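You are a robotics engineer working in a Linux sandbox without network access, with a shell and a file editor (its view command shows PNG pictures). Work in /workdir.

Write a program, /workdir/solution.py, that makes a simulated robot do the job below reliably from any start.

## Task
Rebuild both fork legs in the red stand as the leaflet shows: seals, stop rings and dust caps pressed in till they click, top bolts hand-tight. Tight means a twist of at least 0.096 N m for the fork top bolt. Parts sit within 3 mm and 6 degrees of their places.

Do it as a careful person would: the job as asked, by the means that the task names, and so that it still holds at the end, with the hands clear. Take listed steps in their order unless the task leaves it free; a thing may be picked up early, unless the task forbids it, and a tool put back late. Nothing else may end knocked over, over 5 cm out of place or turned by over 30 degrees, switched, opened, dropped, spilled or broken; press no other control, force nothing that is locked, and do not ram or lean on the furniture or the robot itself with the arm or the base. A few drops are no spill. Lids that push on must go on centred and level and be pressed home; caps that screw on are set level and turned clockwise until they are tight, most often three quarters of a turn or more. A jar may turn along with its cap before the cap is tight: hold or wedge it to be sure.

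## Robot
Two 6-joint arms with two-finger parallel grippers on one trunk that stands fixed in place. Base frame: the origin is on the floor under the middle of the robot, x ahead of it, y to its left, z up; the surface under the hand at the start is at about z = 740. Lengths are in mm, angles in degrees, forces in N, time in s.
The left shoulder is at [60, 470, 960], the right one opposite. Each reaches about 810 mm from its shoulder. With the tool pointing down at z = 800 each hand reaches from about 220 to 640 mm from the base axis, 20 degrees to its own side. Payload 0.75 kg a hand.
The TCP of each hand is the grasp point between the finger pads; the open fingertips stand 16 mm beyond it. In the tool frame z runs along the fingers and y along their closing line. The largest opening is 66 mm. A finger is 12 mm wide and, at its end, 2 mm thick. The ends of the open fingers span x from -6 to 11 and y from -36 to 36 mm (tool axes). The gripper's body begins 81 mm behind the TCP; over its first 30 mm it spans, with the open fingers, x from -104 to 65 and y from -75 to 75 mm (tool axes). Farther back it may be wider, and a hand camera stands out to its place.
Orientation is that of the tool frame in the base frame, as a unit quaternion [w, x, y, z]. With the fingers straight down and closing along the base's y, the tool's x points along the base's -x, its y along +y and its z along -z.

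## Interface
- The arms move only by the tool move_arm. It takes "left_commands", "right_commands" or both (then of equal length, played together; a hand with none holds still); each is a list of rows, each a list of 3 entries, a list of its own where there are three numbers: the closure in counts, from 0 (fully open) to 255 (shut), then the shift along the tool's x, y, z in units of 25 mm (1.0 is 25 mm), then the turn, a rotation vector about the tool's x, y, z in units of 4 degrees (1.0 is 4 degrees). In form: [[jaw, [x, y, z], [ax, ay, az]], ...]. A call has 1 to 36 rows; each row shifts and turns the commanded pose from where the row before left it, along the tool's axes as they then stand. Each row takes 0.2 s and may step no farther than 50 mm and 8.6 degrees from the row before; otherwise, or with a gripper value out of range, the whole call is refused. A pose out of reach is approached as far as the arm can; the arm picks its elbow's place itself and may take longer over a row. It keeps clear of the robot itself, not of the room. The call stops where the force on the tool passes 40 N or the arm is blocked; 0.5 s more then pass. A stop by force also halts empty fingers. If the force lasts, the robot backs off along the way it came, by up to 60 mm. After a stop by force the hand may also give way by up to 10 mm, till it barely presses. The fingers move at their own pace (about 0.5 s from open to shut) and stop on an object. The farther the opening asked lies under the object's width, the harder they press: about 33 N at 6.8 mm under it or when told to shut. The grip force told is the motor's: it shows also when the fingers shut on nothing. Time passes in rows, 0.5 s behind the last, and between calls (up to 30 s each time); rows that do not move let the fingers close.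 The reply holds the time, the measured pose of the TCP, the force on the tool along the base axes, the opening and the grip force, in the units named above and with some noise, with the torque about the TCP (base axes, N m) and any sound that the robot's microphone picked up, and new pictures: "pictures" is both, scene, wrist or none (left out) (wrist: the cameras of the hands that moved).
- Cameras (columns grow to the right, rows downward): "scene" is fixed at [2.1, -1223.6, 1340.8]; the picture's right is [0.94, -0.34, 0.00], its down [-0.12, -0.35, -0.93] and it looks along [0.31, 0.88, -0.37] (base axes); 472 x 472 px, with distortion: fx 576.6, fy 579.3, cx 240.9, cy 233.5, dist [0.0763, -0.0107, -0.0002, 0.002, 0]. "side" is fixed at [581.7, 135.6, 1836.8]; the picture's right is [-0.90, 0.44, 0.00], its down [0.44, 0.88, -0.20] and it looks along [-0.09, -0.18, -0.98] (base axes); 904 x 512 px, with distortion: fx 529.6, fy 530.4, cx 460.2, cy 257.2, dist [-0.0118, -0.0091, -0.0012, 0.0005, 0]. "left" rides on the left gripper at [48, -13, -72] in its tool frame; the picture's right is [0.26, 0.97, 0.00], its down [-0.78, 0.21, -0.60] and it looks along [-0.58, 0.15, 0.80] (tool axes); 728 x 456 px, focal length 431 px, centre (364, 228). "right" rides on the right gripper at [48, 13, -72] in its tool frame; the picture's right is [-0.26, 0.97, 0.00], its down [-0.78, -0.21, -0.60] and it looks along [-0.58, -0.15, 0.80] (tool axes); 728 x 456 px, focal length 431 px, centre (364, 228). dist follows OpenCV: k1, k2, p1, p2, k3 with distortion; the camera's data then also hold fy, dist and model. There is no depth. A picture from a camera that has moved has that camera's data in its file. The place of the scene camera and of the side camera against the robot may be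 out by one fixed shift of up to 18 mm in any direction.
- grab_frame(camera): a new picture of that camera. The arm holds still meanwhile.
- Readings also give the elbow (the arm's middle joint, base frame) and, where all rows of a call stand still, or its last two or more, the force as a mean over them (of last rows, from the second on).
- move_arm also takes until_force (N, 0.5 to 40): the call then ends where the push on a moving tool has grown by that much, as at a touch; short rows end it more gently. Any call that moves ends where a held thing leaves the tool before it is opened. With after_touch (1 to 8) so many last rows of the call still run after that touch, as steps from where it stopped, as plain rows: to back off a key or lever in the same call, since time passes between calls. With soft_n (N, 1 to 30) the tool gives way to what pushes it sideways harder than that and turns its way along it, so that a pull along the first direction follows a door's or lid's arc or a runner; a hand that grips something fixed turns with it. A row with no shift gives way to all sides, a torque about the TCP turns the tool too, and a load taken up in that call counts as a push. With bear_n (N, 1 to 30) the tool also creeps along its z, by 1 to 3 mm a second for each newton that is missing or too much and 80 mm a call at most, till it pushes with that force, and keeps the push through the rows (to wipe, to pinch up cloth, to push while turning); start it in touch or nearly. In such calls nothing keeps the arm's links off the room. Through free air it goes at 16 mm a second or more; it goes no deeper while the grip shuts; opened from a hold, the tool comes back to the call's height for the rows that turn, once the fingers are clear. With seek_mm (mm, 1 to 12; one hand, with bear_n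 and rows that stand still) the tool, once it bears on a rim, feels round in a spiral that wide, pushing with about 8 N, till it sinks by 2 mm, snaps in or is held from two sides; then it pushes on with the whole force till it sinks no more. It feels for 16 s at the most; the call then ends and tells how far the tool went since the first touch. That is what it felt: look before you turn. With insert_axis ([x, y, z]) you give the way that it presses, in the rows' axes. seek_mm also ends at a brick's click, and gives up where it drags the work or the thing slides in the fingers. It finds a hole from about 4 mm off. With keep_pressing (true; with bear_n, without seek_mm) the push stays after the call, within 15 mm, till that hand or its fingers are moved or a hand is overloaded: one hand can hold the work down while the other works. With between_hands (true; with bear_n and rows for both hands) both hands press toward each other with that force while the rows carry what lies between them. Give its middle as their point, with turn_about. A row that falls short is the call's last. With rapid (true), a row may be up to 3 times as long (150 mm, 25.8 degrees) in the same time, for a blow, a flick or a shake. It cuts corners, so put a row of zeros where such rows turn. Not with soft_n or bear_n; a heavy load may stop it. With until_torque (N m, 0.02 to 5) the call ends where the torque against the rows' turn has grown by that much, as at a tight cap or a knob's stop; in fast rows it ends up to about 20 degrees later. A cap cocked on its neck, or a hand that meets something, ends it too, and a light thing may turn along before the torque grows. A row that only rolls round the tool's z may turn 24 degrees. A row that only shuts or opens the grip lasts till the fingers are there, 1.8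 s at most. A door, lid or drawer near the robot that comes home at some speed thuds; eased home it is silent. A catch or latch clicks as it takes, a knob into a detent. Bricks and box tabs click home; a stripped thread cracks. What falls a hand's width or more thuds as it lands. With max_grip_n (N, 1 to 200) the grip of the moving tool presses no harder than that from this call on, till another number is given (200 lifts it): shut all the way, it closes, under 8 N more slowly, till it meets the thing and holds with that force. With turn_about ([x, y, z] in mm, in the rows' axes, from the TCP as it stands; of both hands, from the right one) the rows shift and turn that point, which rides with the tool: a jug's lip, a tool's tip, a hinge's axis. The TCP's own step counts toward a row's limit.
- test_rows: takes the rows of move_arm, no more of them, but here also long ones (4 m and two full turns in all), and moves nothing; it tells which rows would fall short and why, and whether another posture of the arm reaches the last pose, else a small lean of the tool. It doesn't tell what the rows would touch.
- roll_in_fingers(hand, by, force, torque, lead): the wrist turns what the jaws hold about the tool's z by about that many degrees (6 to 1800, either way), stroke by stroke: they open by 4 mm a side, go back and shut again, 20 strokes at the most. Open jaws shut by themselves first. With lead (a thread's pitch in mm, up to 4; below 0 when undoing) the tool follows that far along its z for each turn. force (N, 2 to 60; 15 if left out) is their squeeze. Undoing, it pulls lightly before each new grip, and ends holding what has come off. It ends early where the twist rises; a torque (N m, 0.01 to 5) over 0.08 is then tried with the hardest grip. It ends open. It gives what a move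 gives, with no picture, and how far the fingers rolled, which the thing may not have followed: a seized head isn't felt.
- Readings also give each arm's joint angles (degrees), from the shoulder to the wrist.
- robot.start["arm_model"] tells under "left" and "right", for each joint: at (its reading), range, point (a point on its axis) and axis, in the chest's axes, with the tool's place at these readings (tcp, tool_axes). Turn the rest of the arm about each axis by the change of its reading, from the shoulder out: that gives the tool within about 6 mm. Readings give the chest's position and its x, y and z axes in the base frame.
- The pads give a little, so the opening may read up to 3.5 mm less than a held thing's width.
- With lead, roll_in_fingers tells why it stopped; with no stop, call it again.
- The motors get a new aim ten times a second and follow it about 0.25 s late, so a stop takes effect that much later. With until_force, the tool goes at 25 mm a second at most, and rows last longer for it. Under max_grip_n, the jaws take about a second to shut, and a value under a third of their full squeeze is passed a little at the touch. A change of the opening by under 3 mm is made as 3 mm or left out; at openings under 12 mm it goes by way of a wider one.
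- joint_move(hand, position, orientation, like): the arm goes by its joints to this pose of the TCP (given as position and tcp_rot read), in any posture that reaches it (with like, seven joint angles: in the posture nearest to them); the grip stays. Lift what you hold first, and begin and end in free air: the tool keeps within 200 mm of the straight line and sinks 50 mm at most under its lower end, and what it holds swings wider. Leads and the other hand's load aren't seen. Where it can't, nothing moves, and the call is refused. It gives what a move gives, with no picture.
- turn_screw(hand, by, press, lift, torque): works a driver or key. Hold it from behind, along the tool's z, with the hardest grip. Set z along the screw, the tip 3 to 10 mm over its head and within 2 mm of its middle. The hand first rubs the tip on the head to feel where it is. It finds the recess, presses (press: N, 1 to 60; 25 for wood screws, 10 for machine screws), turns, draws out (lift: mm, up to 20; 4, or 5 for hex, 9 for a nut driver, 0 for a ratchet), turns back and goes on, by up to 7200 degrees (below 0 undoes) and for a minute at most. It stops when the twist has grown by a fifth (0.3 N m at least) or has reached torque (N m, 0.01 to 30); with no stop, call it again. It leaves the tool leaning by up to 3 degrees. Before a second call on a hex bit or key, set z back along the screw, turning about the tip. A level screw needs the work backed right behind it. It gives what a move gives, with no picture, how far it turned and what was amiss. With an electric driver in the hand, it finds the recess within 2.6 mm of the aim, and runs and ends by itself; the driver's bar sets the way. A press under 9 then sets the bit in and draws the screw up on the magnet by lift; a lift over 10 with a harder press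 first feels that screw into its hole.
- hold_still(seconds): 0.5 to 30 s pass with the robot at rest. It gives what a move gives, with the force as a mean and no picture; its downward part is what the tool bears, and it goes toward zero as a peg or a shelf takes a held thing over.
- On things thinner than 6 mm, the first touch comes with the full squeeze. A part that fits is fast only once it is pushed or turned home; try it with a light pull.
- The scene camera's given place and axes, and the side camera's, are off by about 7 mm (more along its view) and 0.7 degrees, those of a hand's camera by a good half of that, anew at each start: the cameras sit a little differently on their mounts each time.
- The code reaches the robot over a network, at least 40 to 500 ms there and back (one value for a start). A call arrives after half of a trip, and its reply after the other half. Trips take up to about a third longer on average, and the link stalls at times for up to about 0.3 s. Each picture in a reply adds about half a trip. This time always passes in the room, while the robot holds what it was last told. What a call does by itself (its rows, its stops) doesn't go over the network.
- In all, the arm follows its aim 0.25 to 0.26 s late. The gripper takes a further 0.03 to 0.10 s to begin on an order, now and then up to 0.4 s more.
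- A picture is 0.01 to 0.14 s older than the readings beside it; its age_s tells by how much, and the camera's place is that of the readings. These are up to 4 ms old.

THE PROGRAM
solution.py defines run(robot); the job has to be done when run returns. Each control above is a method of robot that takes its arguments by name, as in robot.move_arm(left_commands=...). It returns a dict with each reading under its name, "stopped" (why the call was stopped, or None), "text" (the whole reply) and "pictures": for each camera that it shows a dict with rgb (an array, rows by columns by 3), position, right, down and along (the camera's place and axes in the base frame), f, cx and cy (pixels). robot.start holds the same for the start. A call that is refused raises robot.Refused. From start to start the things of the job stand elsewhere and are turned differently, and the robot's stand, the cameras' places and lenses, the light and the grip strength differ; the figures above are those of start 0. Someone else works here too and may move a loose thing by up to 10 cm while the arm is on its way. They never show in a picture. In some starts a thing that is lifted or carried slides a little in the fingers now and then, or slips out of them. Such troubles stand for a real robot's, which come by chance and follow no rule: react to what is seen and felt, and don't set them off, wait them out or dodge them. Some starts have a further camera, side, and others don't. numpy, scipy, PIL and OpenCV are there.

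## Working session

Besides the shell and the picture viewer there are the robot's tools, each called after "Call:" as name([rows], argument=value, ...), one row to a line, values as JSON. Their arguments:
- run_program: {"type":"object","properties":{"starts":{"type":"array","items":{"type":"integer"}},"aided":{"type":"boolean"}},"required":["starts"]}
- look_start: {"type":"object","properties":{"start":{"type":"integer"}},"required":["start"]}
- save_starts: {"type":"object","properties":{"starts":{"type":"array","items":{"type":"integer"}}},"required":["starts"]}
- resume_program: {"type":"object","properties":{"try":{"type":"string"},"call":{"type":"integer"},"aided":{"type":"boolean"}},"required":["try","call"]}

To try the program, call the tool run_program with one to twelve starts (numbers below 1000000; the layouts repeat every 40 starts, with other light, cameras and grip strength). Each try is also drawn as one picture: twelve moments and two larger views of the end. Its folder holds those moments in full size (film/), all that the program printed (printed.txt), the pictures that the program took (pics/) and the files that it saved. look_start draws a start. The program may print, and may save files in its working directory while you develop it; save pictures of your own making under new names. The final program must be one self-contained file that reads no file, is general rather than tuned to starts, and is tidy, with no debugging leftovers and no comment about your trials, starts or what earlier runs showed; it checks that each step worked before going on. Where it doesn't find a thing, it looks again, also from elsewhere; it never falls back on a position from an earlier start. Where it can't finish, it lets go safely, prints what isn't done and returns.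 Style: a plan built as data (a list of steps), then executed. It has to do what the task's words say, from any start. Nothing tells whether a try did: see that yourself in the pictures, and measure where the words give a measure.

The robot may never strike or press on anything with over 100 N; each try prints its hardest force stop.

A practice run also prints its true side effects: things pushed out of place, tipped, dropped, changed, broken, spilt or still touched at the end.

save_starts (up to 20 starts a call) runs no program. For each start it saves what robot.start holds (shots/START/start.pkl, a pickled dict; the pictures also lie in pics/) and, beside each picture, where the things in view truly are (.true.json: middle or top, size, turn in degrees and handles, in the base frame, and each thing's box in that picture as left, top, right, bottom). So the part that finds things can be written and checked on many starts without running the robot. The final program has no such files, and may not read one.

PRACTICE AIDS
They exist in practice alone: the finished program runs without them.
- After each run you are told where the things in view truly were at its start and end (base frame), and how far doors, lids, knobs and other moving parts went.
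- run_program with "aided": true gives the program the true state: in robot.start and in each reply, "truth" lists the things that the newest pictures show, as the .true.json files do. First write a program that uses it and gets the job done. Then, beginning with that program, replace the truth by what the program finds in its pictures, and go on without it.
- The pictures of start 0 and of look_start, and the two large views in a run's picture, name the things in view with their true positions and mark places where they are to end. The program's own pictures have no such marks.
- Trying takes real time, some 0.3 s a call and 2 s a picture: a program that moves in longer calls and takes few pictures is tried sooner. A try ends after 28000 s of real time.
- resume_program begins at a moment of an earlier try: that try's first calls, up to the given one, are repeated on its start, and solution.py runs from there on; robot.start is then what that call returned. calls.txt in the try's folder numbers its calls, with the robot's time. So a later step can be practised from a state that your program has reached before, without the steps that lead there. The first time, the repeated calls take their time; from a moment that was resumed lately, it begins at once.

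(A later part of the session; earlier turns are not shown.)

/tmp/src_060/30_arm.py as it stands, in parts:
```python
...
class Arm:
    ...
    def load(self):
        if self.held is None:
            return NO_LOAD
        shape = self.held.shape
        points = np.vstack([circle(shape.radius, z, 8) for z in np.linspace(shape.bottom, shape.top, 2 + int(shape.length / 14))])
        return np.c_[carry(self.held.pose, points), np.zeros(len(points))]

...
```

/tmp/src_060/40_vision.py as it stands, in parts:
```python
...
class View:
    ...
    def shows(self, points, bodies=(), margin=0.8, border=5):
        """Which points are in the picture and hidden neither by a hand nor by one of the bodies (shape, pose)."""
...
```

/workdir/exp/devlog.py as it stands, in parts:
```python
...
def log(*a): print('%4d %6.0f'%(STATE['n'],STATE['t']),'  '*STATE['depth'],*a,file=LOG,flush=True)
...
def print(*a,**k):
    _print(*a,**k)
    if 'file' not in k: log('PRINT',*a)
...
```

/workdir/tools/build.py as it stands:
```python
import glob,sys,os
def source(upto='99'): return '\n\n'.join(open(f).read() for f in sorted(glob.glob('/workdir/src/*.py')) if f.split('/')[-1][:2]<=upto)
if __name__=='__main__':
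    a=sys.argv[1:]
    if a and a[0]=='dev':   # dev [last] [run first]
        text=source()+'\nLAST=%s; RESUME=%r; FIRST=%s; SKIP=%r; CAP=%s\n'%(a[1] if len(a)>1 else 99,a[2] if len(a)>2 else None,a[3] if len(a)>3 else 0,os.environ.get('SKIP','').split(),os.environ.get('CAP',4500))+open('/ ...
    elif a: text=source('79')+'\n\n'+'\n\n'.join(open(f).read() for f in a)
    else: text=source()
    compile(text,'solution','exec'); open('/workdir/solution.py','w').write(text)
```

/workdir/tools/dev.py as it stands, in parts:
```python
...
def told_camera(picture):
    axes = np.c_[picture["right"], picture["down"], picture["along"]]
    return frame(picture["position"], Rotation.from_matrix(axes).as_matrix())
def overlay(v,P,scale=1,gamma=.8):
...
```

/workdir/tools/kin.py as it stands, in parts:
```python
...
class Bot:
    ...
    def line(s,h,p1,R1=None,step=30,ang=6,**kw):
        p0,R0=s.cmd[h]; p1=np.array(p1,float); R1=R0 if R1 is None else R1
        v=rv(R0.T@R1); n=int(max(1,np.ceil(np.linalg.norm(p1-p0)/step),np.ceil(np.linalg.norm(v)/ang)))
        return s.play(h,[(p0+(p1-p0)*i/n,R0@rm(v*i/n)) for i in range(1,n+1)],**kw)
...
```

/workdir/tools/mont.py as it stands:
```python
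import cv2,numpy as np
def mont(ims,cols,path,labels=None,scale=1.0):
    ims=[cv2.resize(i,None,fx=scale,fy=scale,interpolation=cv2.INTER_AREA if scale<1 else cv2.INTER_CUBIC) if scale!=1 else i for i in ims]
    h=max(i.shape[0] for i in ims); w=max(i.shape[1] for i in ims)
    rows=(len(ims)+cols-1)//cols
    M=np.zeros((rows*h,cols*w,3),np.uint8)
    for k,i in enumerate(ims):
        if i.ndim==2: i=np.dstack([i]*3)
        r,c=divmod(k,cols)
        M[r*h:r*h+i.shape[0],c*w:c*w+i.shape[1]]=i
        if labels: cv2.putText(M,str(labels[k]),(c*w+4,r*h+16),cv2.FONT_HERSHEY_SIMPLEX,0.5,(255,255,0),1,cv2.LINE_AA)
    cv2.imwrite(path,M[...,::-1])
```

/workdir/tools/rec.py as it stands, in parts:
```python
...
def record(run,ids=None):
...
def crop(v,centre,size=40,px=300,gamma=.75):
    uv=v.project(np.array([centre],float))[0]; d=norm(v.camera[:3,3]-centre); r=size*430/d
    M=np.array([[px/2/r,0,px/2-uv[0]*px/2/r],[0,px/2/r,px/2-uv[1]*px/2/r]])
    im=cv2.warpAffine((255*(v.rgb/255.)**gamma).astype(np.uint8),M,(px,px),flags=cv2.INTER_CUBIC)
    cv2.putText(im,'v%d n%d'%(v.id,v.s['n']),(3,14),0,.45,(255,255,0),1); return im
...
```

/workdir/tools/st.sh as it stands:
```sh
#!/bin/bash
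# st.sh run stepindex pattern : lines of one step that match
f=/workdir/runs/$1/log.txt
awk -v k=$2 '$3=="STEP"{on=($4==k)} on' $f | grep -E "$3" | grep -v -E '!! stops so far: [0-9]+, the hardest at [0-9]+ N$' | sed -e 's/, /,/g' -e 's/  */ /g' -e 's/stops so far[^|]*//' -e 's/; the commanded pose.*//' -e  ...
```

```bash
cd /workdir; cat tools/rec.py; python3 - <<'E'
import pickle
f=open('runs/060_start130/record.pkl','rb')
import numpy as np
while True:
    try: r=pickle.load(f)
    except Exception: break
    if 207<=r['n']<=250:
        T=[t for t in (r['truth'] or []) if 'ring' in t['name'].split()]
        print(r['id'],r['n'],r['hand'],r['camera'][:3,3].round(),[( (np.array(t['centre'])-r['kit']).round().tolist(),t['tilt']) for t in T])
E
```

```text
from dev import *
def record(run,ids=None):
    V={}
    with open(f'/workdir/runs/{run}/record.pkl','rb') as f:
        while True:
            try: s=pickle.load(f)
            except Exception: break
            if ids is None or s['id'] in ids:
                v=fake(cv2.imdecode(s['png'],1),s['camera'],s['mount'],s['gap'],s['other_tool'],s['other_gap']); v.s=s; v.id=s['id']; V[s['id']]=v
    return V
def crop(v,centre,size=40,px=300,gamma=.75):
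    uv=v.project(np.array([centre],float))[0]; d=norm(v.camera[:3,3]-centre); r=size*430/d
    M=np.array([[px/2/r,0,px/2-uv[0]*px/2/r],[0,px/2/r,px/2-uv[1]*px/2/r]])
    im=cv2.warpAffine((255*(v.rgb/255.)**gamma).astype(np.uint8),M,(px,px),flags=cv2.INTER_CUBIC)
    cv2.putText(im,'v%d n%d'%(v.id,v.s['n']),(3,14),0,.45,(255,255,0),1); return im
if __name__=='__main__':
    run=sys.argv[1]; c=[float(x) for x in sys.argv[2].split(',')]; ids=[int(x) for x in sys.argv[3:]]
    V=record(run,ids); mont([crop(V[i],np.array(c[:3]),*c[3:4]) if c[0] else cv2.resize(V[i].rgb,None,fx=.6,fy=.6,interpolation=cv2.INTER_AREA) for i in ids],4 if c[0] else 3,'/workdir/view/a.png')
76 207 right [ 318. -296.  895.] [([327.0, 270.0, 764.0], 0), ([326.0, -270.0, 808.0], 0)]
77 211 right [ 427. -200. 1022.] [([327.0, 270.0, 764.0], 0), ([402.0, -117.0, 759.0], 30)]
78 214 right [ 441. -188. 1017.] [([327.0, 270.0, 764.0], 0), ([402.0, -117.0, 759.0], 30)]
79 217 right [ 279.  -46. 1009.] [([327.0, 270.0, 764.0], 0), ([402.0, -117.0, 759.0], 30)]
80 220 left [ 247.   -0. 1007.] [([327.0, 270.0, 764.0], 0), ([402.0, -117.0, 759.0], 30)]
81 223 right [ 283. -353. 1052.] [([327.0, 270.0, 764.0], 0), ([402.0, -117.0, 759.0], 30)]
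82 225 right [ 463. -201. 1064.] [([327.0, 270.0, 764.0], 0), ([402.0, -117.0, 759.0], 30)]
83 227 right [ 232. -263. 1053.] [([327.0, 270.0, 764.0], 0), ([402.0, -117.0, 759.0], 30)]
84 229 right [ 279. -125. 1052.] [([327.0, 270.0, 764.0], 0), ([402.0, -117.0, 759.0], 30)]
85 232 right [ 506. -174.  997.] [([327.0, 270.0, 764.0], 0), ([402.0, -117.0, 759.0], 30)]
86 235 right [ 457. -348. 1052.] [([327.0, 270.0, 764.0], 0), ([402.0, -117.0, 759.0], 30)]
87 237 right [ 398. -472. 1053.] [([327.0, 270.0, 764.0], 0), ([402.0, -117.0, 759.0], 30)]
88 240 left [ 308.  170. 1058.] [([327.0, 270.0, 764.0], 0), ([402.0, -117.0, 759.0], 30)]
89 242 left [513. 223. 974.] [([327.0, 270.0, 764.0], 0), ([402.0, -117.0, 759.0], 30)]
90 244 left [ 215.  -13. 1064.] [([327.0, 270.0, 764.0], 0), ([402.0, -117.0, 759.0], 30)]
91 247 left [550. 221. 976.] [([327.0, 270.0, 764.0], 0), ([402.0, -117.0, 759.0], 30)]
92 250 right [ 320. -456. 1110.] [([327.0, 270.0, 764.0], 0), ([402.0, -117.0, 759.0], 30)]
```

```bash
cd /workdir; cat src/55_looking.py; grep -n "def open_floor" -A12 src/*.py; grep -n "^STAND" -B1 -A6 src/*.py
```

```text
# ---------------------------------------------------------------------------------------------------- looking

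PARKED = np.array([0.0, -25, 95, 0, 75, 0])
KIT_GUESS = np.array([60.0, -20, 0])
AIMING_PIXEL = np.array([0.0, -0.24, 1])
VIEW_AXES = leaning(*np.array(list(itertools.product(range(0, 360, 12), range(4, 100, 8), range(0, 360, 45)))).T)
# Near views that teach an arm its errors where it will work: (x, y, z) on its own side, distance, dip.
NEAR_VIEWS = (((465, 60, 950), 140, 45), ((330, 135, 760), 170, 50), ((465, 60, 950), 230, 60),
              ((540, 110, 760), 200, 45), ((465, 60, 950), 170, 20))


def past_the_legs(eyes, points):
    """For each eye and point, whether the line between them clears both legs."""
    way = eyes[:, None] - points
    clear = np.ones(way.shape[:2], bool)
    for leg in LEG.values():
        reach = np.clip((RIM - points[:, 2]) / np.maximum(way[..., 2], 1), 0, 1)
        t = np.clip(((leg - points)[:, :2] * way[..., :2]).sum(-1) / ((way[..., :2] ** 2).sum(-1) + 1), 0, reach)
        clear &= norm((points + t[..., None] * way - leg)[..., :2]) > 42
    return clear


def open_floor(points):
    """Whether a part could lie at each point: on the table, neither in the stand nor under the leaflet."""
    x, y = points[..., 0], points[..., 1]
    return (x > TABLE_EDGE) & (y < 492) & ((np.abs(x - 455) > 60) | (np.abs(y) > 80)) & ((x < 632) | (y > -50) | (y < -700))


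def floor_cells(low, high):
    """Places on the table where a part could lie, on a grid."""
    cells = np.stack(np.meshgrid(np.arange(low[0], high[0] + 1, 20), np.arange(low[1], high[1] + 1, 20), [755]), -1)
    cells = cells.reshape(-1, 3).astype(float)
    return cells[open_floor(cells) & ((np.abs(cells[:, 0] - 465) > 55) | (np.abs(cells[:, 1]) > 100))]


class Crew:
    """Both arms with their cameras."""

    def __init__(self, robot):
        self.robot, self.room = robot, Room()
        self.arms = {hand: Arm(robot, hand, self.room) for hand in HANDS}
        self.calibrations, self.outlook, self.surveyed = {}, {}, set()
        for hand, other in zip(HANDS, HANDS[::-1]):
            self.arms[hand].other = self.arms[other]
            self.calibrations[hand] = Calibration(self.arms[hand], KIT_GUESS)
        self.room.put_robot(-KIT_GUESS)
        for hand, arm in self.arms.items():
            self.outlook[hand] = cv2.erode(View(arm, robot.start["pictures"][hand]).open_mask(), np.ones((61, 61)),
                                           borderValue=0)

    def look(self, *arms):
        reply = arms[0].send(pictures="wrist", **{arm.hand + "_commands": [[arm.jaw, [0] * 3, [0] * 3]] for arm in arms})
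        return [View(arm, reply["pictures"][arm.hand]) for arm in arms]

    def unanchor(self, arm):
        """Forgets the corrections that held only for the place where the arm has worked last."""
        self.calibrations[arm.hand].restart()

    def park(self, arm):
        self.unanchor(arm)
        if np.abs(arm.q - PARKED).max() > 8:
            arm.travel(PARKED)

    def covers(self, arm, cameras, points):
        """For each camera pose and point, whether a part there would be seen whole and near enough."""
        seen = carry(inverse(cameras), points)
        pixels = [364, 228] + 431 * seen[..., :2] / np.maximum(seen[..., 2:], 1)
        steep = unit(cameras[:, None, :3, 3] - points)[..., 2] > 0.6
        return ((sample(self.outlook[arm.hand], pixels) > 0.5) & steep & (norm(seen) < 460)
                & past_the_legs(cameras[:, :3, 3], points))

    def vantages(self, arm, target, distances, dip, judge=None, room=20.0):
        """A few postures, the best first, from which the arm's camera looks down on a target. judge(q, cameras) adds costs."""
        axes = VIEW_AXES @ arm.mount[:3, :3]
        sight, given = axes @ unit(AIMING_PIXEL), []
        for distance in distances:
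            cameras = frame(target - distance * sight, axes)
            q = arm.joints_for(cameras @ inverse(arm.mount))
            cost = (0.3 * posture_cost(q) + ((np.degrees(np.arcsin(-sight[:, 2])) - dip) / 10) ** 2
                    + np.abs(q - arm.q).sum(1) / 400 + arm.dislike(q) + np.where(q[:, 2] < 48, np.inf, 0))
            ways = np.argsort(cost)[:min(400, np.isfinite(cost).sum())]
            if judge and len(ways):
                ways = ways[np.argsort(cost[ways] + judge(q[ways], cameras[ways]))]
            for some in np.array_split(ways, 8):
                for posture in q[some[arm.clearance(q[some]) > room]] if len(some) else ():
                    if len(given) < 3 and all(np.abs(posture - other).max() > 25 for other in given):
                        given.append(posture)
                        yield posture

    def face(self, arm, *arguments, **options):
        """Takes the empty hand to a vantage. Tells whether there is one."""
        arm.jaw = 0
        return arm.travel_to_any(self.vantages(arm, *arguments, **options))

    def sameness(self, arm, q):
        """A cost for postures like those from which the arm has seen the kit already."""
        known = [view.q for view in self.calibrations[arm.hand].views] or [PARKED]
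        return -np.minimum(np.abs(q[:, None] - np.array(known))[..., 3:].sum(-1).min(1) / 50, 2.5)

    def sweep(self, arm, cells, distance=320.0):
        """Gives one view after another till all the cells have been seen."""
        while len(cells) > 2:
            crowd = (norm(cells[:, None] - cells) < 110).sum(1)
            target = cells[crowd.argmax()]
            if self.face(arm, target, [distance], 72, lambda q, cameras: self.sameness(arm, q)
                         - 9 * self.covers(arm, cameras, cells).sum(1) / crowd.max(), room=35):
                view, = self.look(arm)
                yield view
                cells = cells[~self.covers(arm, view.camera[None], cells)[0]]
            cells = cells[norm(cells - target) > 45]

    def find_kit(self, arm):
        """Looks from high up till the kit is found, and tells the other arm, too, where it stands."""
        calibration = self.calibrations[arm.hand]
        for x, y, dip in ((450, 60, 65), (400, 150, 60), (500, 0, 55), (400, -50, 55), (520, 180, 65)):
            if (self.face(arm, np.array([x, y * SIDE[arm.hand], 760]), [440], dip, room=55)
                    and calibration.add(self.look(arm)[0], 40 if self.surveyed else 160)):
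                if arm.other.hand not in self.surveyed:
                    self.calibrations[arm.other.hand] = Calibration(arm.other, -calibration.x[6:9])
                self.room.put_robot(calibration.x[6:9])
                return
        raise Trouble("the %s hand's camera does not find the tray" % arm.hand)

    def survey(self, arm):
        """Looks over the arm's half of the table and learns the arm's errors on the way. Gives the views."""
        calibration, side, views = self.calibrations[arm.hand], SIDE[arm.hand], []
        self.park(arm.other)
        self.unanchor(arm)
        self.find_kit(arm)
        for view in self.sweep(arm, floor_cells((260, -40), (660, 500)) * [1, side, 1]):
            views.append(view)
            calibration.add(view, 15)
        for target, distance, dip in NEAR_VIEWS:
            if self.face(arm, np.multiply(target, [1, side, 1]), [distance], dip, lambda q, _: self.sameness(arm, q), 30):
                calibration.add(self.look(arm)[0], 5)
        if len(calibration.views) < 5 or not calibration.refine():
            raise Trouble("the %s hand's views of the tray do not agree" % arm.hand)
        for view in views:
            view.camera = calibration.camera(calibration.x, view)
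        arm.light = np.median([light for light in map(light_in, views) if light is not None] or [arm.light], 0)
        self.surveyed.add(arm.hand)
        return views
src/55_looking.py:23:def open_floor(points):
src/55_looking.py-24-    """Whether a part could lie at each point: on the table, neither in the stand nor under the leaflet."""
src/55_looking.py-25-    x, y = points[..., 0], points[..., 1]
src/55_looking.py-26-    return (x > TABLE_EDGE) & (y < 492) & ((np.abs(x - 455) > 60) | (np.abs(y) > 80)) & ((x < 632) | (y > -50) | (y < -700))
src/55_looking.py-27-
src/55_looking.py-28-
src/55_looking.py-29-def floor_cells(low, high):
src/55_looking.py-30-    """Places on the table where a part could lie, on a grid."""
src/55_looking.py-31-    cells = np.stack(np.meshgrid(np.arange(low[0], high[0] + 1, 20), np.arange(low[1], high[1] + 1, 20), [755]), -1)
src/55_looking.py-32-    cells = cells.reshape(-1, 3).astype(float)
src/55_looking.py-33-    return cells[open_floor(cells) & ((np.abs(cells[:, 0] - 465) > 55) | (np.abs(cells[:, 1]) > 100))]
src/55_looking.py-34-
src/55_looking.py-35-
src/50_calibration.py-10-LEGS = [(SHAPES["leg"], frame(LEG[hand])) for hand in HANDS]
src/50_calibration.py:11:STAND = [(Shape((0, 761, 0), (24, 761, 0), (24, 925, 0), (0, 925, 0)), frame([465, y, 0])) for y in (-60, -20, 20, 60)]
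src/50_calibration.py-12-
src/50_calibration.py-13-
src/50_calibration.py-14-def block_edges(low, high, eye, spacing):
src/50_calibration.py-15-    """The edges of a block's top, and those at its foot that face the eye."""
src/50_calibration.py-16-    corners = np.array([[low[0], low[1], 0], [high[0], low[1], 0], [high[0], high[1], 0], [low[0], high[1], 0]])
src/50_calibration.py-17-    pieces = []
```

```bash
cd /workdir/tools; OMP_NUM_THREADS=1 timeout 100 python3 rec.py 060_start130 402,-117,759,50 77 78 79 80 81 82 83 84
```

```text
(no output)
```

View /workdir/view/a.png

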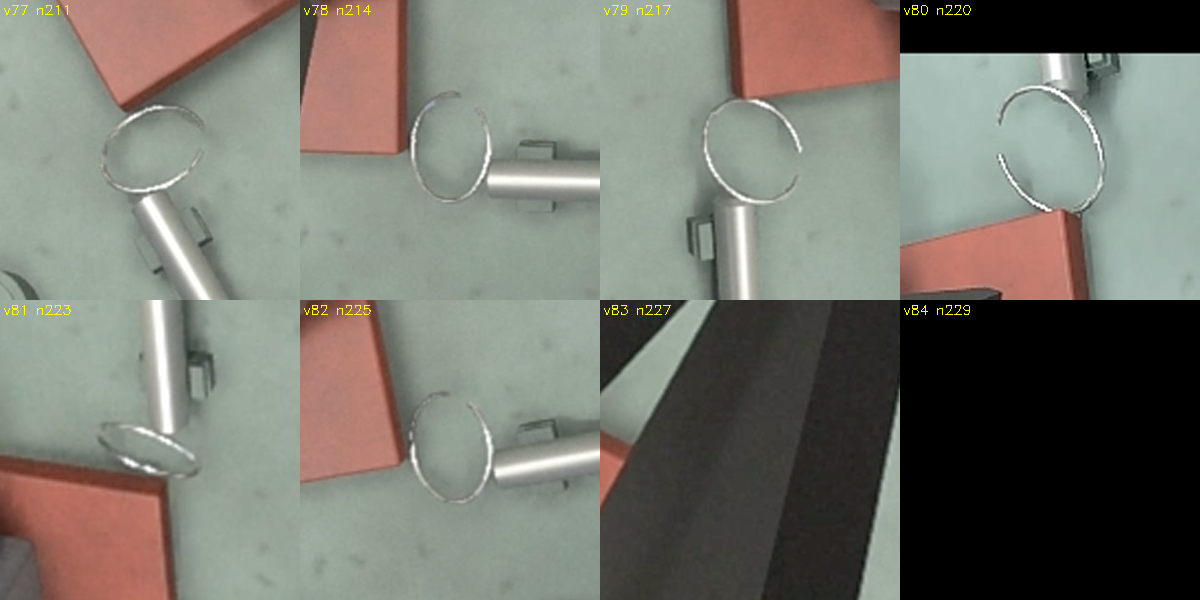

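```bash
cd /workdir; W=200 tools/st.sh 060_start151 8 'PRINT|measure_bolt|fit.*bolt|fit.*tube top|swing|plan_strokes|refit' | awk '/PRINT/{n++} n<2{print}' | tail -32
```

```text
559  measure_bolt right -> [465,-60,1069]^[0,0] yaw -12 TRUE far
563  swing right -> False heading -12 gap 18.3 tq [0.12,-0.16,0.09] helper gap 25.4
566  fit (v207) tube top moved [-0.2,0.4,-0.1] turn 0 share 0.83 98
566  fit (v207) bolt moved [-0,0.4,-0.3] turn 0.5 share 0.85 191
566  fit (v207) bolt moved [0.1,0.3,-0.3] turn 13.3 share 0.72 151
566  measure_bolt right -> [465,-60,1068.6]^[0,0] yaw -12 TRUE far
569  swing right -> False heading -12 gap 18.3 tq [-0.11,0.33,-0.37] helper gap 25.4
572  fit (v208) tube top moved [0.2,0.1,0.5] turn 0 share 0.82 89
572  fit (v208) bolt moved [0,0.3,-0.9] turn 0.9 share 0.81 183
572  fit (v208) bolt moved [-0.5,0.3,-0.9] turn 2.1 share 0.61 137
572  measure_bolt right -> [465,-60,1067.7]^[0,0] yaw -11 TRUE far
579  swing right -> False heading -12 gap 18.3 tq [0.2,-0.4,0.32] helper gap 25.4
582  fit (v209) tube top moved [-0.5,-0.3,-0.7] turn 0 share 0.84 97
582  fit (v209) bolt moved [-0.1,0.1,0.2] turn 0.3 share 0.77 173
582  fit (v209) bolt moved [-0.1,-0.7,0.3] turn 9.6 share 0.64 142
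582  measure_bolt right -> [465,-60,1068]^[0,0] yaw -12 TRUE far
588  swing right -> False heading -12 gap 18.3 tq [-0.01,-0.06,0.03] helper gap 25.4
591  fit (v210) tube top moved [-0.1,-0,-0] turn 0 share 0.75 80
591  fit (v210) bolt moved [-0.1,0.2,-0.2] turn 0.3 share 0.82 183
591  fit (v210) bolt moved [-0,0.2,-0.3] turn 14.9 share 0.67 140
591  measure_bolt right -> [465,-60,1067.7]^[0,0] yaw -12 TRUE far
595  swing right -> False heading -12 gap 18.3 tq [0.22,-0.41,0.45] helper gap 25.4
598  fit (v211) tube top moved [-0.1,-0.1,0] turn 0 share 0.68 72
598  fit (v211) bolt moved [-0.1,0.3,-0.5] turn 0.7 share 0.81 178
598  fit (v211) bolt moved [-0.7,0.3,-0.5] turn 0.7 share 0.64 142
598  measure_bolt right -> [465,-60,1067.3]^[0,0] yaw -11 TRUE far
602  swing right -> True heading 91 gap 18.9 tq [0.1,-0.25,-0.13] helper gap 25.5
605  fit (v212) tube top moved [-0.1,0.1,0.8] turn 0 share 0.93 66
605  fit (v212) bolt moved [-0.1,0.1,-0.6] turn 6.3 share 0.85 190
605  fit (v212) bolt moved [-0,0.2,-0.6] turn 22.1 share 0.80 178
605  measure_bolt right -> [465,-60,1066.7]^[0,0] yaw 98 TRUE far
609  swing right -> True heading 93 gap 18.5 tq [0.02,-0.25,-0.4] helper gap 25.6
```

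```bash
cd /workdir; for r in "153 17" "158 8"; do set -- $r; echo == $r; W=200 tools/st.sh 060_start$1 $2 'PRINT|measure_bolt|fit.*bolt|fit.*tube top|swing' | grep -B6 'not seen' | head -16; done; W=200 tools/st.sh 060_start156 8 'PRINT|plan_pick|refit' | head -16
```

```text
== 153 17
1297  fit (v463 v464) bolt moved [0.5,-0.9,-0.4] turn 31.5 share 0.66 304
1297  refit (v463 v464) bolt -> (bolt@[465.3,-60.4,1071.3]^[-0.7,-3.4] 0.78) TRUE far
1297  best_fit (v463 v464) bolt -> (bolt@[465.3,-60.4,1071.3]^[-0.7,-3.4] 0.78) TRUE far
1304  fit (v466) tube top moved [0,0,0] turn 0 share 0.00 0
1304  fit (v466) bolt moved [0.6,-0.1,0.2] turn 2.6 share 0.31 36
1304  fit (v466) bolt moved [0,0.1,0.5] turn 5.5 share 0.28 32
1304  PRINT right leg,top bolt hand-tight: the bolt is not seen on the tube
--
1310  fit (v467 v468) bolt moved [0.8,0.5,-0.8] turn 8.8 share 0.85 209
1310  refit (v467 v468) bolt -> (bolt@[465.8,-59.5,1071.2]^[-0.7,-1] 0.84) TRUE far
1310  best_fit (v467 v468) bolt -> (bolt@[465.8,-59.5,1071.2]^[-0.7,-1.1] 0.84) TRUE far
1317  fit (v470) tube top moved [0,0,0] turn 0 share 0.00 0
1317  fit (v470) bolt moved [0.5,-0.1,0.1] turn 2.6 share 0.34 44
1317  fit (v470) bolt moved [0.2,-0.2,0.3] turn 2.5 share 0.23 33
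1317  PRINT right leg,top bolt hand-tight: the bolt is not seen on the tube
== 158 8
759  fit (v309 v310) bolt moved [1,-0.2,0.4] turn 14.4 share 0.83 398
759  refit (v309 v310) bolt -> (bolt@[465.1,-60.1,1071.4]^[-0.1,0.8] 0.84) TRUE far
759  best_fit (v309 v310) bolt -> (bolt@[465.1,-60.1,1071.4]^[-0.1,0.7] 0.84) TRUE far
767  fit (v312) tube top moved [0,0,0] turn 0 share 0.00 0
767  fit (v312) bolt moved [-0.1,0.1,-0.2] turn 3.3 share 0.21 40
767  fit (v312) bolt moved [1.3,-0.4,-1.6] turn 5.1 share 0.20 35
767  PRINT right leg,top bolt hand-tight: the bolt is not seen on the tube
476  plan_pick right bolt@[629.1,-209.1,751.2]^[55.5,-2.8,-13.9] -> cost inf gap 0
476  plan_pick right bolt@[420,-280,761.5]^[0,0] -> cost -1 gap 38 tilt 54 roll 0
476  plan_pick right bolt@[420,-280,760.7]^[55.8,0,-12.9] -> cost 0.2 gap 38 tilt 70 roll 0
476  plan_pick right bolt@[420,-280,760.7]^[51.6,21.4,-12.9] -> cost 0.6 gap 38 tilt 70 roll 0
476  plan_pick right bolt@[420,-280,760.7]^[39.5,39.5,-12.9] -> cost 0.3 gap 38 tilt 70 roll 0
476  plan_pick right bolt@[420,-280,760.7]^[21.4,51.6,-12.9] -> cost 1.1 gap 38 tilt 70 roll 180
476  plan_pick right bolt@[420,-280,760.7]^[0,55.8,-12.9] -> cost 1.1 gap 38 tilt 70 roll 180
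476  plan_pick right bolt@[420,-280,760.7]^[-21.4,51.6,-12.9] -> cost -0.4 gap 38 tilt 66 roll 0
476  plan_pick right bolt@[420,-280,760.7]^[-39.5,39.5,-12.9] -> cost -0.4 gap 38 tilt 66 roll 0
476  plan_pick right bolt@[420,-280,760.7]^[-51.6,21.4,-12.9] -> cost -0.7 gap 38 tilt 58 roll 0
476  plan_pick right bolt@[420,-280,760.7]^[-55.8,0,-12.9] -> cost -0.7 gap 38 tilt 62 roll 0
476  plan_pick right bolt@[420,-280,760.7]^[-51.6,-21.4,-12.9] -> cost 1.5 gap 38 tilt 62 roll 0
476  plan_pick right bolt@[420,-280,760.7]^[-39.5,-39.5,-12.9] -> cost 0.7 gap 38 tilt 66 roll 0
476  plan_pick right bolt@[420,-280,760.7]^[-21.4,-51.6,-12.9] -> cost -0.7 gap 38 tilt 62 roll 0
476  plan_pick right bolt@[420,-280,760.7]^[-0,-55.8,-12.9] -> cost -0.7 gap 38 tilt 58 roll 0
476  plan_pick right bolt@[420,-280,760.7]^[21.4,-51.6,-12.9] -> cost -0.7 gap 38 tilt 62 roll 0
```

```bash
cd /workdir; W=200 tools/st.sh 060_start151 17 'PRINT|measure_bolt|fit.*bolt|fit.*tube top|swing|plan_str|travel' | grep -B6 'not seen' | head -8;  W=220 tools/st.sh 060_start153 17 'PRINT|plan_str|travel' | grep -B4 'not seen' | head -5; W=220 tools/st.sh 060_start158 8 'PRINT|plan_str|travel' | grep -B4 'not seen' | head -5; grep -n "bolt" runs/060_start156/log.txt | head -8 | cut -c1-250; cd tools;  OMP_NUM_THREADS=1 timeout 100 python3 rec.py 060_start153 0,0,0 466 470; cp ../view/a.png ../view/b.png; python3 - <<'E'
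import json,glob
for f in sorted(glob.glob('/workdir/shots/36/pics/*scene*.true.json')):
    T=json.load(open(f)); T=T['things'] if isinstance(T,dict) else T
    print([(t['name'],t['centre'],t.get('tilt')) for t in T if 'bolt' in t['name'] or 'tube' in t['name']])
E
```

```text
1072  travel left gap 66/0 F [6,2,9] miss [1.6,-0,0.4,-1.5,-0.3,0.9]
1073  travel right gap 46/0.1 F [0,-1,-1] miss [0.1,0.2,-0,-0.1,0.1,-0.3]
1078  travel left gap 33/0 F [-5,7,-6] miss [-0.5,-0.1,0.2,0.2,0.2,-0.4]
1079  fit (v384) tube top moved [0,0,0] turn 0 share 0.00 0
1079  fit (v384) bolt moved [-0.2,-0.7,-1.6] turn 16.1 share 0.24 34
1079  fit (v384) bolt moved [-0.3,-0.2,-1.3] turn 2.3 share 0.25 37
1079  PRINT left leg,top bolt hand-tight: the bolt is not seen on the tube
--
1297  plan_strokes right -> ([456.8,-57.3,994.9]^[54.2,-17.6,-6] [-8.7,0,19.4]^[50.1,0,-27.8] 75.00 15.00)
1298  travel right gap 66/0 F [4,-2,4] miss [-1.3,-0.3,0.6,1.6,-0.2,-0.8]
1299  travel left gap 46.1/0.1 F [3,-2,-2] miss [-0.2,0.2,0,-0.4,0.3,0.2]
1303  travel right gap 33.1/0 F [7,6,2] miss [0.4,-0.1,0.2,-0.4,-0.3,0.1]
1304  PRINT right leg,top bolt hand-tight: the bolt is not seen on the tube
759  plan_strokes right -> ([457.8,-54.8,993.3]^[46.4,-33.7,0] [-7.1,0,20.3]^[46.9,0,-32.9] 90.00 -24.00)
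760  travel right gap 66/0.2 F [2,1,3] miss [-1.1,0.1,-0.1,1.4,-0,-1.2]
762  travel left gap 46.1/0.1 F [-5,7,-3] miss [-0.2,0.2,0,-0.4,0,0.6]
766  travel right gap 33/0.1 F [0,0,-2] miss [0.2,0.3,-0.1,-0.6,0.2,0.4]
767  PRINT right leg,top bolt hand-tight: the bolt is not seen on the tube
55:  59    195    spot bolt 15 ['(bolt@[500.2, 348.9, 762.0]^[-0.7, -0.5, 57.3] 0.87)', '(bolt@[629.1, -209.1, 751.2]^[55.5, -2.8, -13.9] 0.82)']
65:  59    195    > search bolt
68:  59    195  parts driver@[335.0, 0.0, 779.0]^[0.0, 0.0, 57.3] cap@[384.0, -452.0, 747.4]^[-0.2, -0.0, 57.3] bolt@[500.2, 348.9, 762.0]^[-0.7, -0.5, 57.3] cap@[327.0, 334.8, 758.5]^[-0.5, -0.5, 57.3] bolt@[629.1, -209.1, 751.2]^[55.5, -2.8, -13.9]
941: 476   1239  STEP 8 right bolt
942: 476   1239  > make_handy right bolt@[629.1, -209.1, 751.2]^[55.5, -2.8, -13.9]
943: 476   1239     plan_pick right bolt@[629.1, -209.1, 751.2]^[55.5, -2.8, -13.9] -> cost inf gap 0 
944: 476   1239     plan_pick right bolt@[420.0, -280.0, 761.5]^[0.0, 0.0, 57.3] -> cost -1.0 gap 38 tilt 54 roll 0 
945: 476   1239     plan_pick right bolt@[420.0, -280.0, 760.7]^[55.8, 0.0, -12.9] -> cost 0.2 gap 38 tilt 70 roll 0 
[('chrome fork tube', [564.0, 225.0, 768.0], 90), ('chrome fork tube', [564.0, -225.0, 768.0], 90), ('fork top bolt', [500.0, 349.0, 761.0], 0)]
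```

View /workdir/view/b.png

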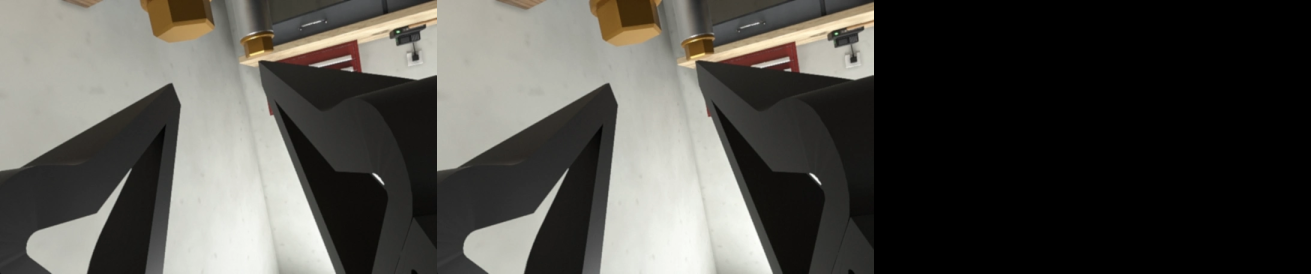

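```bash
cd /workdir; python3 - <<'E'
import json,glob,numpy as np
for k in range(40):
    seen={}
    for f in sorted(glob.glob('/workdir/shots/%d/pics/*.true.json'%k)):
        T=json.load(open(f)); T=T['things'] if isinstance(T,dict) else T
        for t in T: seen[(t['name'],tuple(t['centre']))]=t
    tube=[t for t in seen.values() if t['name']=='chrome fork tube']
    kit=np.array(tube[0]['centre'])-[564,225 if tube[0]['centre'][1]>0 else -225,768]
    if k==36: print(sorted({n for n,_ in seen}))
    L=[t for t in seen.values() if 'leaflet' in t['name'] or 'sheet' in t['name']]
    far=[(t['name'].split()[-1],(np.array(t['centre'])-kit).tolist()) for t in seen.values() if t['centre'][0]-kit[0]>585 and t not in L]
    print(k,kit[:2],[((np.array(t['centre'])-kit).tolist(),t['size'],t['yaw']) for t in L],far)
E
cd tools; OMP_NUM_THREADS=1 timeout 100 python3 - <<'E'
from rec import *
V=record('060_start156',range(0,30))
c=np.array([629.,-209,751])
ids=[i for i,v in V.items() if v.shows(c[None],[]).all()][:8]
mont([crop(V[i],c,130) for i in ids],4,'/workdir/view/a.png')
E
```

```text
0 [0. 0.] [] []
1 [   0. -100.] [] []
2 [0. 0.] [] []
3 [0. 0.] [] [('bolt', [633.0, -24.0, 753.0])]
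4 [  50. -100.] [] []
5 [50. 50.] [] []
6 [100.   0.] [] []
7 [  0. -50.] [] []
8 [ 50. -50.] [] []
9 [  0. -50.] [] []
10 [150. -50.] [] []
11 [  50. -100.] [] []
12 [ 50. -50.] [] []
13 [   0. -100.] [] []
14 [   0. -100.] [] []
15 [0. 0.] [] []
16 [ 50. -50.] [] []
17 [  0. -50.] [] []
18 [0. 0.] [] []
19 [ 0. 50.] [] [('spacer', [619.0, 334.0, 750.0])]
20 [   0. -100.] [] [('spacer', [628.0, 221.0, 750.0])]
21 [  50. -100.] [] []
22 [150. -50.] [] []
23 [0. 0.] [] []
24 [50.  0.] [] []
25 [0. 0.] [] []
26 [ 50. -50.] [] [('spacer', [623.0, 332.0, 750.0])]
27 [100.   0.] [] []
28 [100. -50.] [] [('spacer', [622.0, -239.0, 750.0])]
29 [ 100. -100.] [] []
30 [100. -50.] [] []
31 [0. 0.] [] []
32 [0. 0.] [] []
33 [50. 50.] [] []
34 [50. 50.] [] [('bolt', [631.0, 294.0, 753.0])]
35 [100.   0.] [] []
['backing washer', 'chrome fork tube', 'damper rod', 'fork dust cap', 'fork oil seal', 'fork top bolt', 'short fork spring', 'spring spacer', 'wire stop ring']
36 [0. 0.] [] []
37 [   0. -100.] [] []
38 [  0. -50.] [] []
39 [50. 50.] [] []
```

View /workdir/view/a.png

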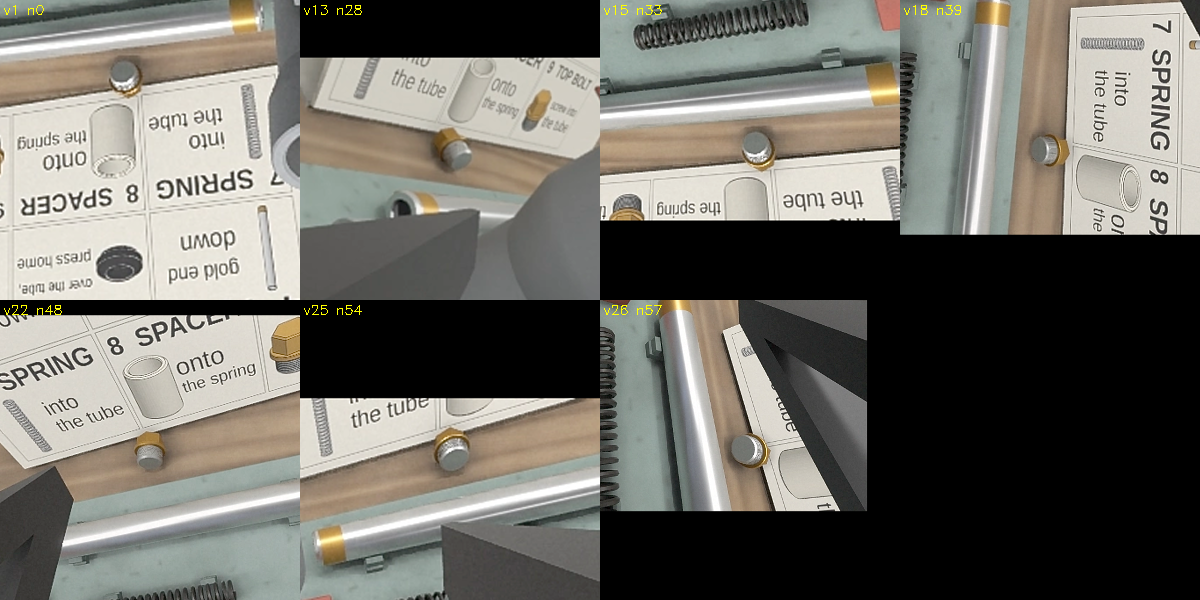

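```bash
cd /workdir; ls shots/36/pics shots/3/pics; cat tools/dev.py | head -40; cat > tools/leaf.py <<'E'
from dev import *
import json,glob
ims=[]
for k in [0,3,36,28,10,20,33,7,11,25,15,2]:
    fs=sorted(glob.glob('/workdir/shots/%d/pics/*side.png'%k)) or sorted(glob.glob('/workdir/shots/%d/pics/*scene.png'%k))
    f=fs[0]; c=json.load(open(f[:-4]+'.json')); im=cv2.imread(f)[...,::-1]
    T=[]
    for g in glob.glob('/workdir/shots/%d/pics/*.true.json'%k):
        t=json.load(open(g)); T+=t['things'] if isinstance(t,dict) else t
    tube=[t for t in T if t['name']=='chrome fork tube'][0]
    kit=np.array(tube['centre'])-[564,225 if tube['centre'][1]>0 else -225,768]
    X,Y=np.meshgrid(np.arange(850,450,-2.),np.arange(100,-700,-2.),indexing='ij')
    P=np.stack([X,Y,X*0+740],-1)+kit-np.array(c['position'])
    x,y,z=P@np.array(c['right']),P@np.array(c['down']),P@np.array(c['along'])
    u=x/z;v=y/z;r2=u*u+v*v;d=c.get('dist',[0]*5);s=1+d[0]*r2+d[1]*r2*r2
    o=cv2.remap(np.ascontiguousarray(im),(c['cx']+c['f']*u*s).astype(np.float32),(c['cy']+c.get('fy',c['f'])*v*s).astype(np.float32),cv2.INTER_LINEAR)
    for xx in (600,622,640): cv2.line(o,(0,(850-xx)//2),(400,(850-xx)//2),(255,0,0),1) if xx!=640 else None
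    cv2.putText(o,'%d %s'%(k,f[-9:-4]),(3,14),0,.5,(255,255,0),1); ims.append(o)
mont(ims,3,'/workdir/view/a.png')
E
cd tools; OMP_NUM_THREADS=1 timeout 100 python3 leaf.py
```

```text
shots/3/pics:
000_left.json
000_left.png
000_left.true.json
000_right.json
000_right.png
000_right.true.json
000_scene.json
000_scene.png
000_scene.true.json
000_side.json
000_side.png
000_side.true.json

shots/36/pics:
000_left.json
000_left.png
000_left.true.json
000_right.json
000_right.png
000_right.true.json
000_scene.json
000_scene.png
000_scene.true.json
000_side.json
000_side.png
000_side.true.json
import sys,pickle,time
import os; os.path.exists("/workdir/view/a.png") and os.remove("/workdir/view/a.png")
sys.path.insert(0,'/workdir/tools')
import build
exec(build.source(),globals())
from mont import mont
from scipy.optimize import least_squares
np.set_printoptions(precision=2,suppress=True,linewidth=170)
class FakeArm:
    def __init__(s,mount): s.mount=mount; s.light=np.full(3,.53); s.other=s; s.room=Room()
    def pose_at(s,q): return q
def fake(rgb,cam,mount,gap,other=None,ogap=66):
    v=View.__new__(View); v.arm=FakeArm(mount); v.gap=gap; v.other_q=frame([0,0,3000]) if other is None else other; v.other_gap=ogap; v.rgb=rgb; v.focal=430.6
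    v.middle=np.array([363.5,227.5]); v.image=packed(cv2.GaussianBlur(np.sqrt(rgb/np.float32(256)),(0,0),0.7),np.uint16); v.camera=cam; v.mask=None; v.paints=None; return v
def shots(run):
    S=pickle.load(open(f'/workdir/runs/{run}/shots.pkl','rb')); V=[]
    for s in S:
        v=fake(s['rgb'],s['cam'],s['mount'],s['gap'],s.get('tool2'),s.get('gap2',66)); v.s=s; V.append(v)
    return V
def draw(v,bodies,scale=3,pad=25,extra=None,gamma=.75,size=None,others=()):
    P=[]
    for shape,pose in bodies:
        p,t=shape.edges(carry(inverse(pose),v.camera[:3,3])); p=carry(pose,p); P.append(p[v.shows(p,others)])
    if extra is not None: P.append(extra)
    uv=v.project(np.vstack(P))
    if not len(uv): return np.zeros((10,10,3),np.uint8)
    lo=np.maximum(uv.min(0)-pad,0).astype(int); hi=np.minimum(uv.max(0)+pad,[728,456]).astype(int)
    if size: scale=size/max(hi-lo)
    im=cv2.resize((255*(v.rgb[lo[1]:hi[1],lo[0]:hi[0]]/255.)**gamma).astype(np.uint8),None,fx=scale,fy=scale,interpolation=cv2.INTER_CUBIC)
    for u in (uv-lo+.5)*scale-.5: cv2.circle(im,tuple(np.rint(u*8).astype(int).tolist()),8,(255,0,255),-1,cv2.LINE_AA,3)
    return im
def radial(v,pose,z,r0,r1,others=()):
    rs=np.arange(r0,r1,.05); P=np.array([carry(pose,circle(r,z,180)) for r in rs]); ok=v.shows(P[-1],others)&v.shows(P[0],others)
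    C=sample(v.image,v.project(P.reshape(-1,3)).reshape(len(rs),180,2))[:,ok]; g=np.median(norm(C[6:]-C[:-6]),1)
    return [(round(float(rs[i+3]),2),round(float(g[i]),2)) for i in range(2,len(g)-2) if g[i]==g[max(0,i-6):i+7].max() and g[i]>.15]

def told_camera(picture):
    axes = np.c_[picture["right"], picture["down"], picture["along"]]
    return frame(picture["position"], Rotation.from_matrix(axes).as_matrix())
def overlay(v,P,scale=1,gamma=.8):
```

View /workdir/view/a.png

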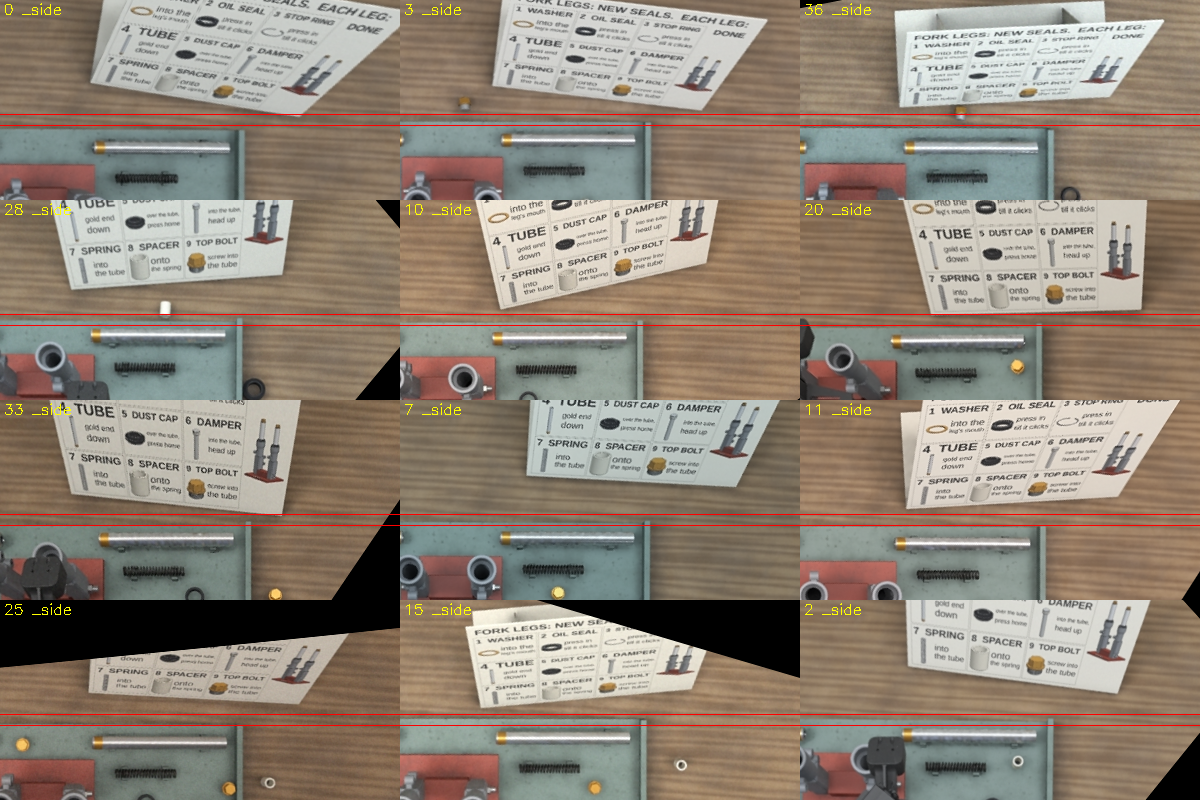

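```bash
cd /workdir; cat runs/060_start*/log.txt | grep "best_fit.* spacer" | sed -e 's/.*57\.[0-9]\] //' -e 's/.*\] \([01]\.[0-9]*\))/\1/' | awk '{print $1}' | tr -d ')' | sort | uniq -c | tr '\n' ' '; echo; python3 - <<'E'
import re,glob,numpy as np
M=[]
for f in glob.glob('/workdir/runs/060_start*/log.txt'):
    for l in open(f):
        if ' travel ' in l and 'miss' in l: M.append((eval(l.split('miss ')[1]),f[-12:-8],l.split()[0]))
A=np.abs([m[0] for m in M]); print(len(A)); print(np.percentile(A,[50,90,99,99.7,100],axis=0).round(1))
for m in M:
    if max(np.abs(m[0][:3]))>2.0: print(m)
E
grep -h "out of reach" runs/060_start*/log.txt | sed 's/.*short by//' | cut -c1-30 | sort -n | tail -8; grep -c "out of reach" runs/060_start*/log.txt | tr '\n' ' '; grep -A3 "^652\|^ *652" runs/060_start156/calls.txt | cut -c1-600
```

```text
      2 0.00       1 0.49       1 0.51       1 0.53       1 0.56       4 0.58       1 0.59       2 0.60       3 0.61       2 0.62       5 0.63       2 0.64       1 0.65       3 0.66       1 0.67 
2434
[[0.2 0.1 0.2 0.4 0.2 0.3]
 [0.7 0.4 0.5 1.  0.4 0.8]
 [1.5 0.7 1.  1.6 0.6 1.4]
 [1.9 0.9 1.1 2.  0.8 1.6]
 [4.6 1.2 1.7 6.2 1.  4. ]]
([-2.2, -1.2, 1.5, 2.1, -0.8, -1.6], 't142', '561')
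([4.6, -0.9, 1.7, 6.2, 0.0, -4.0], 't156', '653')
([3.2, -0.2, 1.0, 1.4, 0.5, 0.8], 't156', '663')
 8.0 mm and 1.0 degrees)
runs/060_start130/log.txt:0 runs/060_start142/log.txt:0 runs/060_start147/log.txt:0 runs/060_start149/log.txt:0 runs/060_start151/log.txt:0 runs/060_start153/log.txt:0 runs/060_start155/log.txt:0 runs/060_start156/log.txt:1 runs/060_start158/log.txt:0 runs/060_start159/log.txt:0 652 1815.0 s move_arm
653 1821.9 s move_arm
654 1822.7 s move_arm
655 1826.2 s move_arm
```

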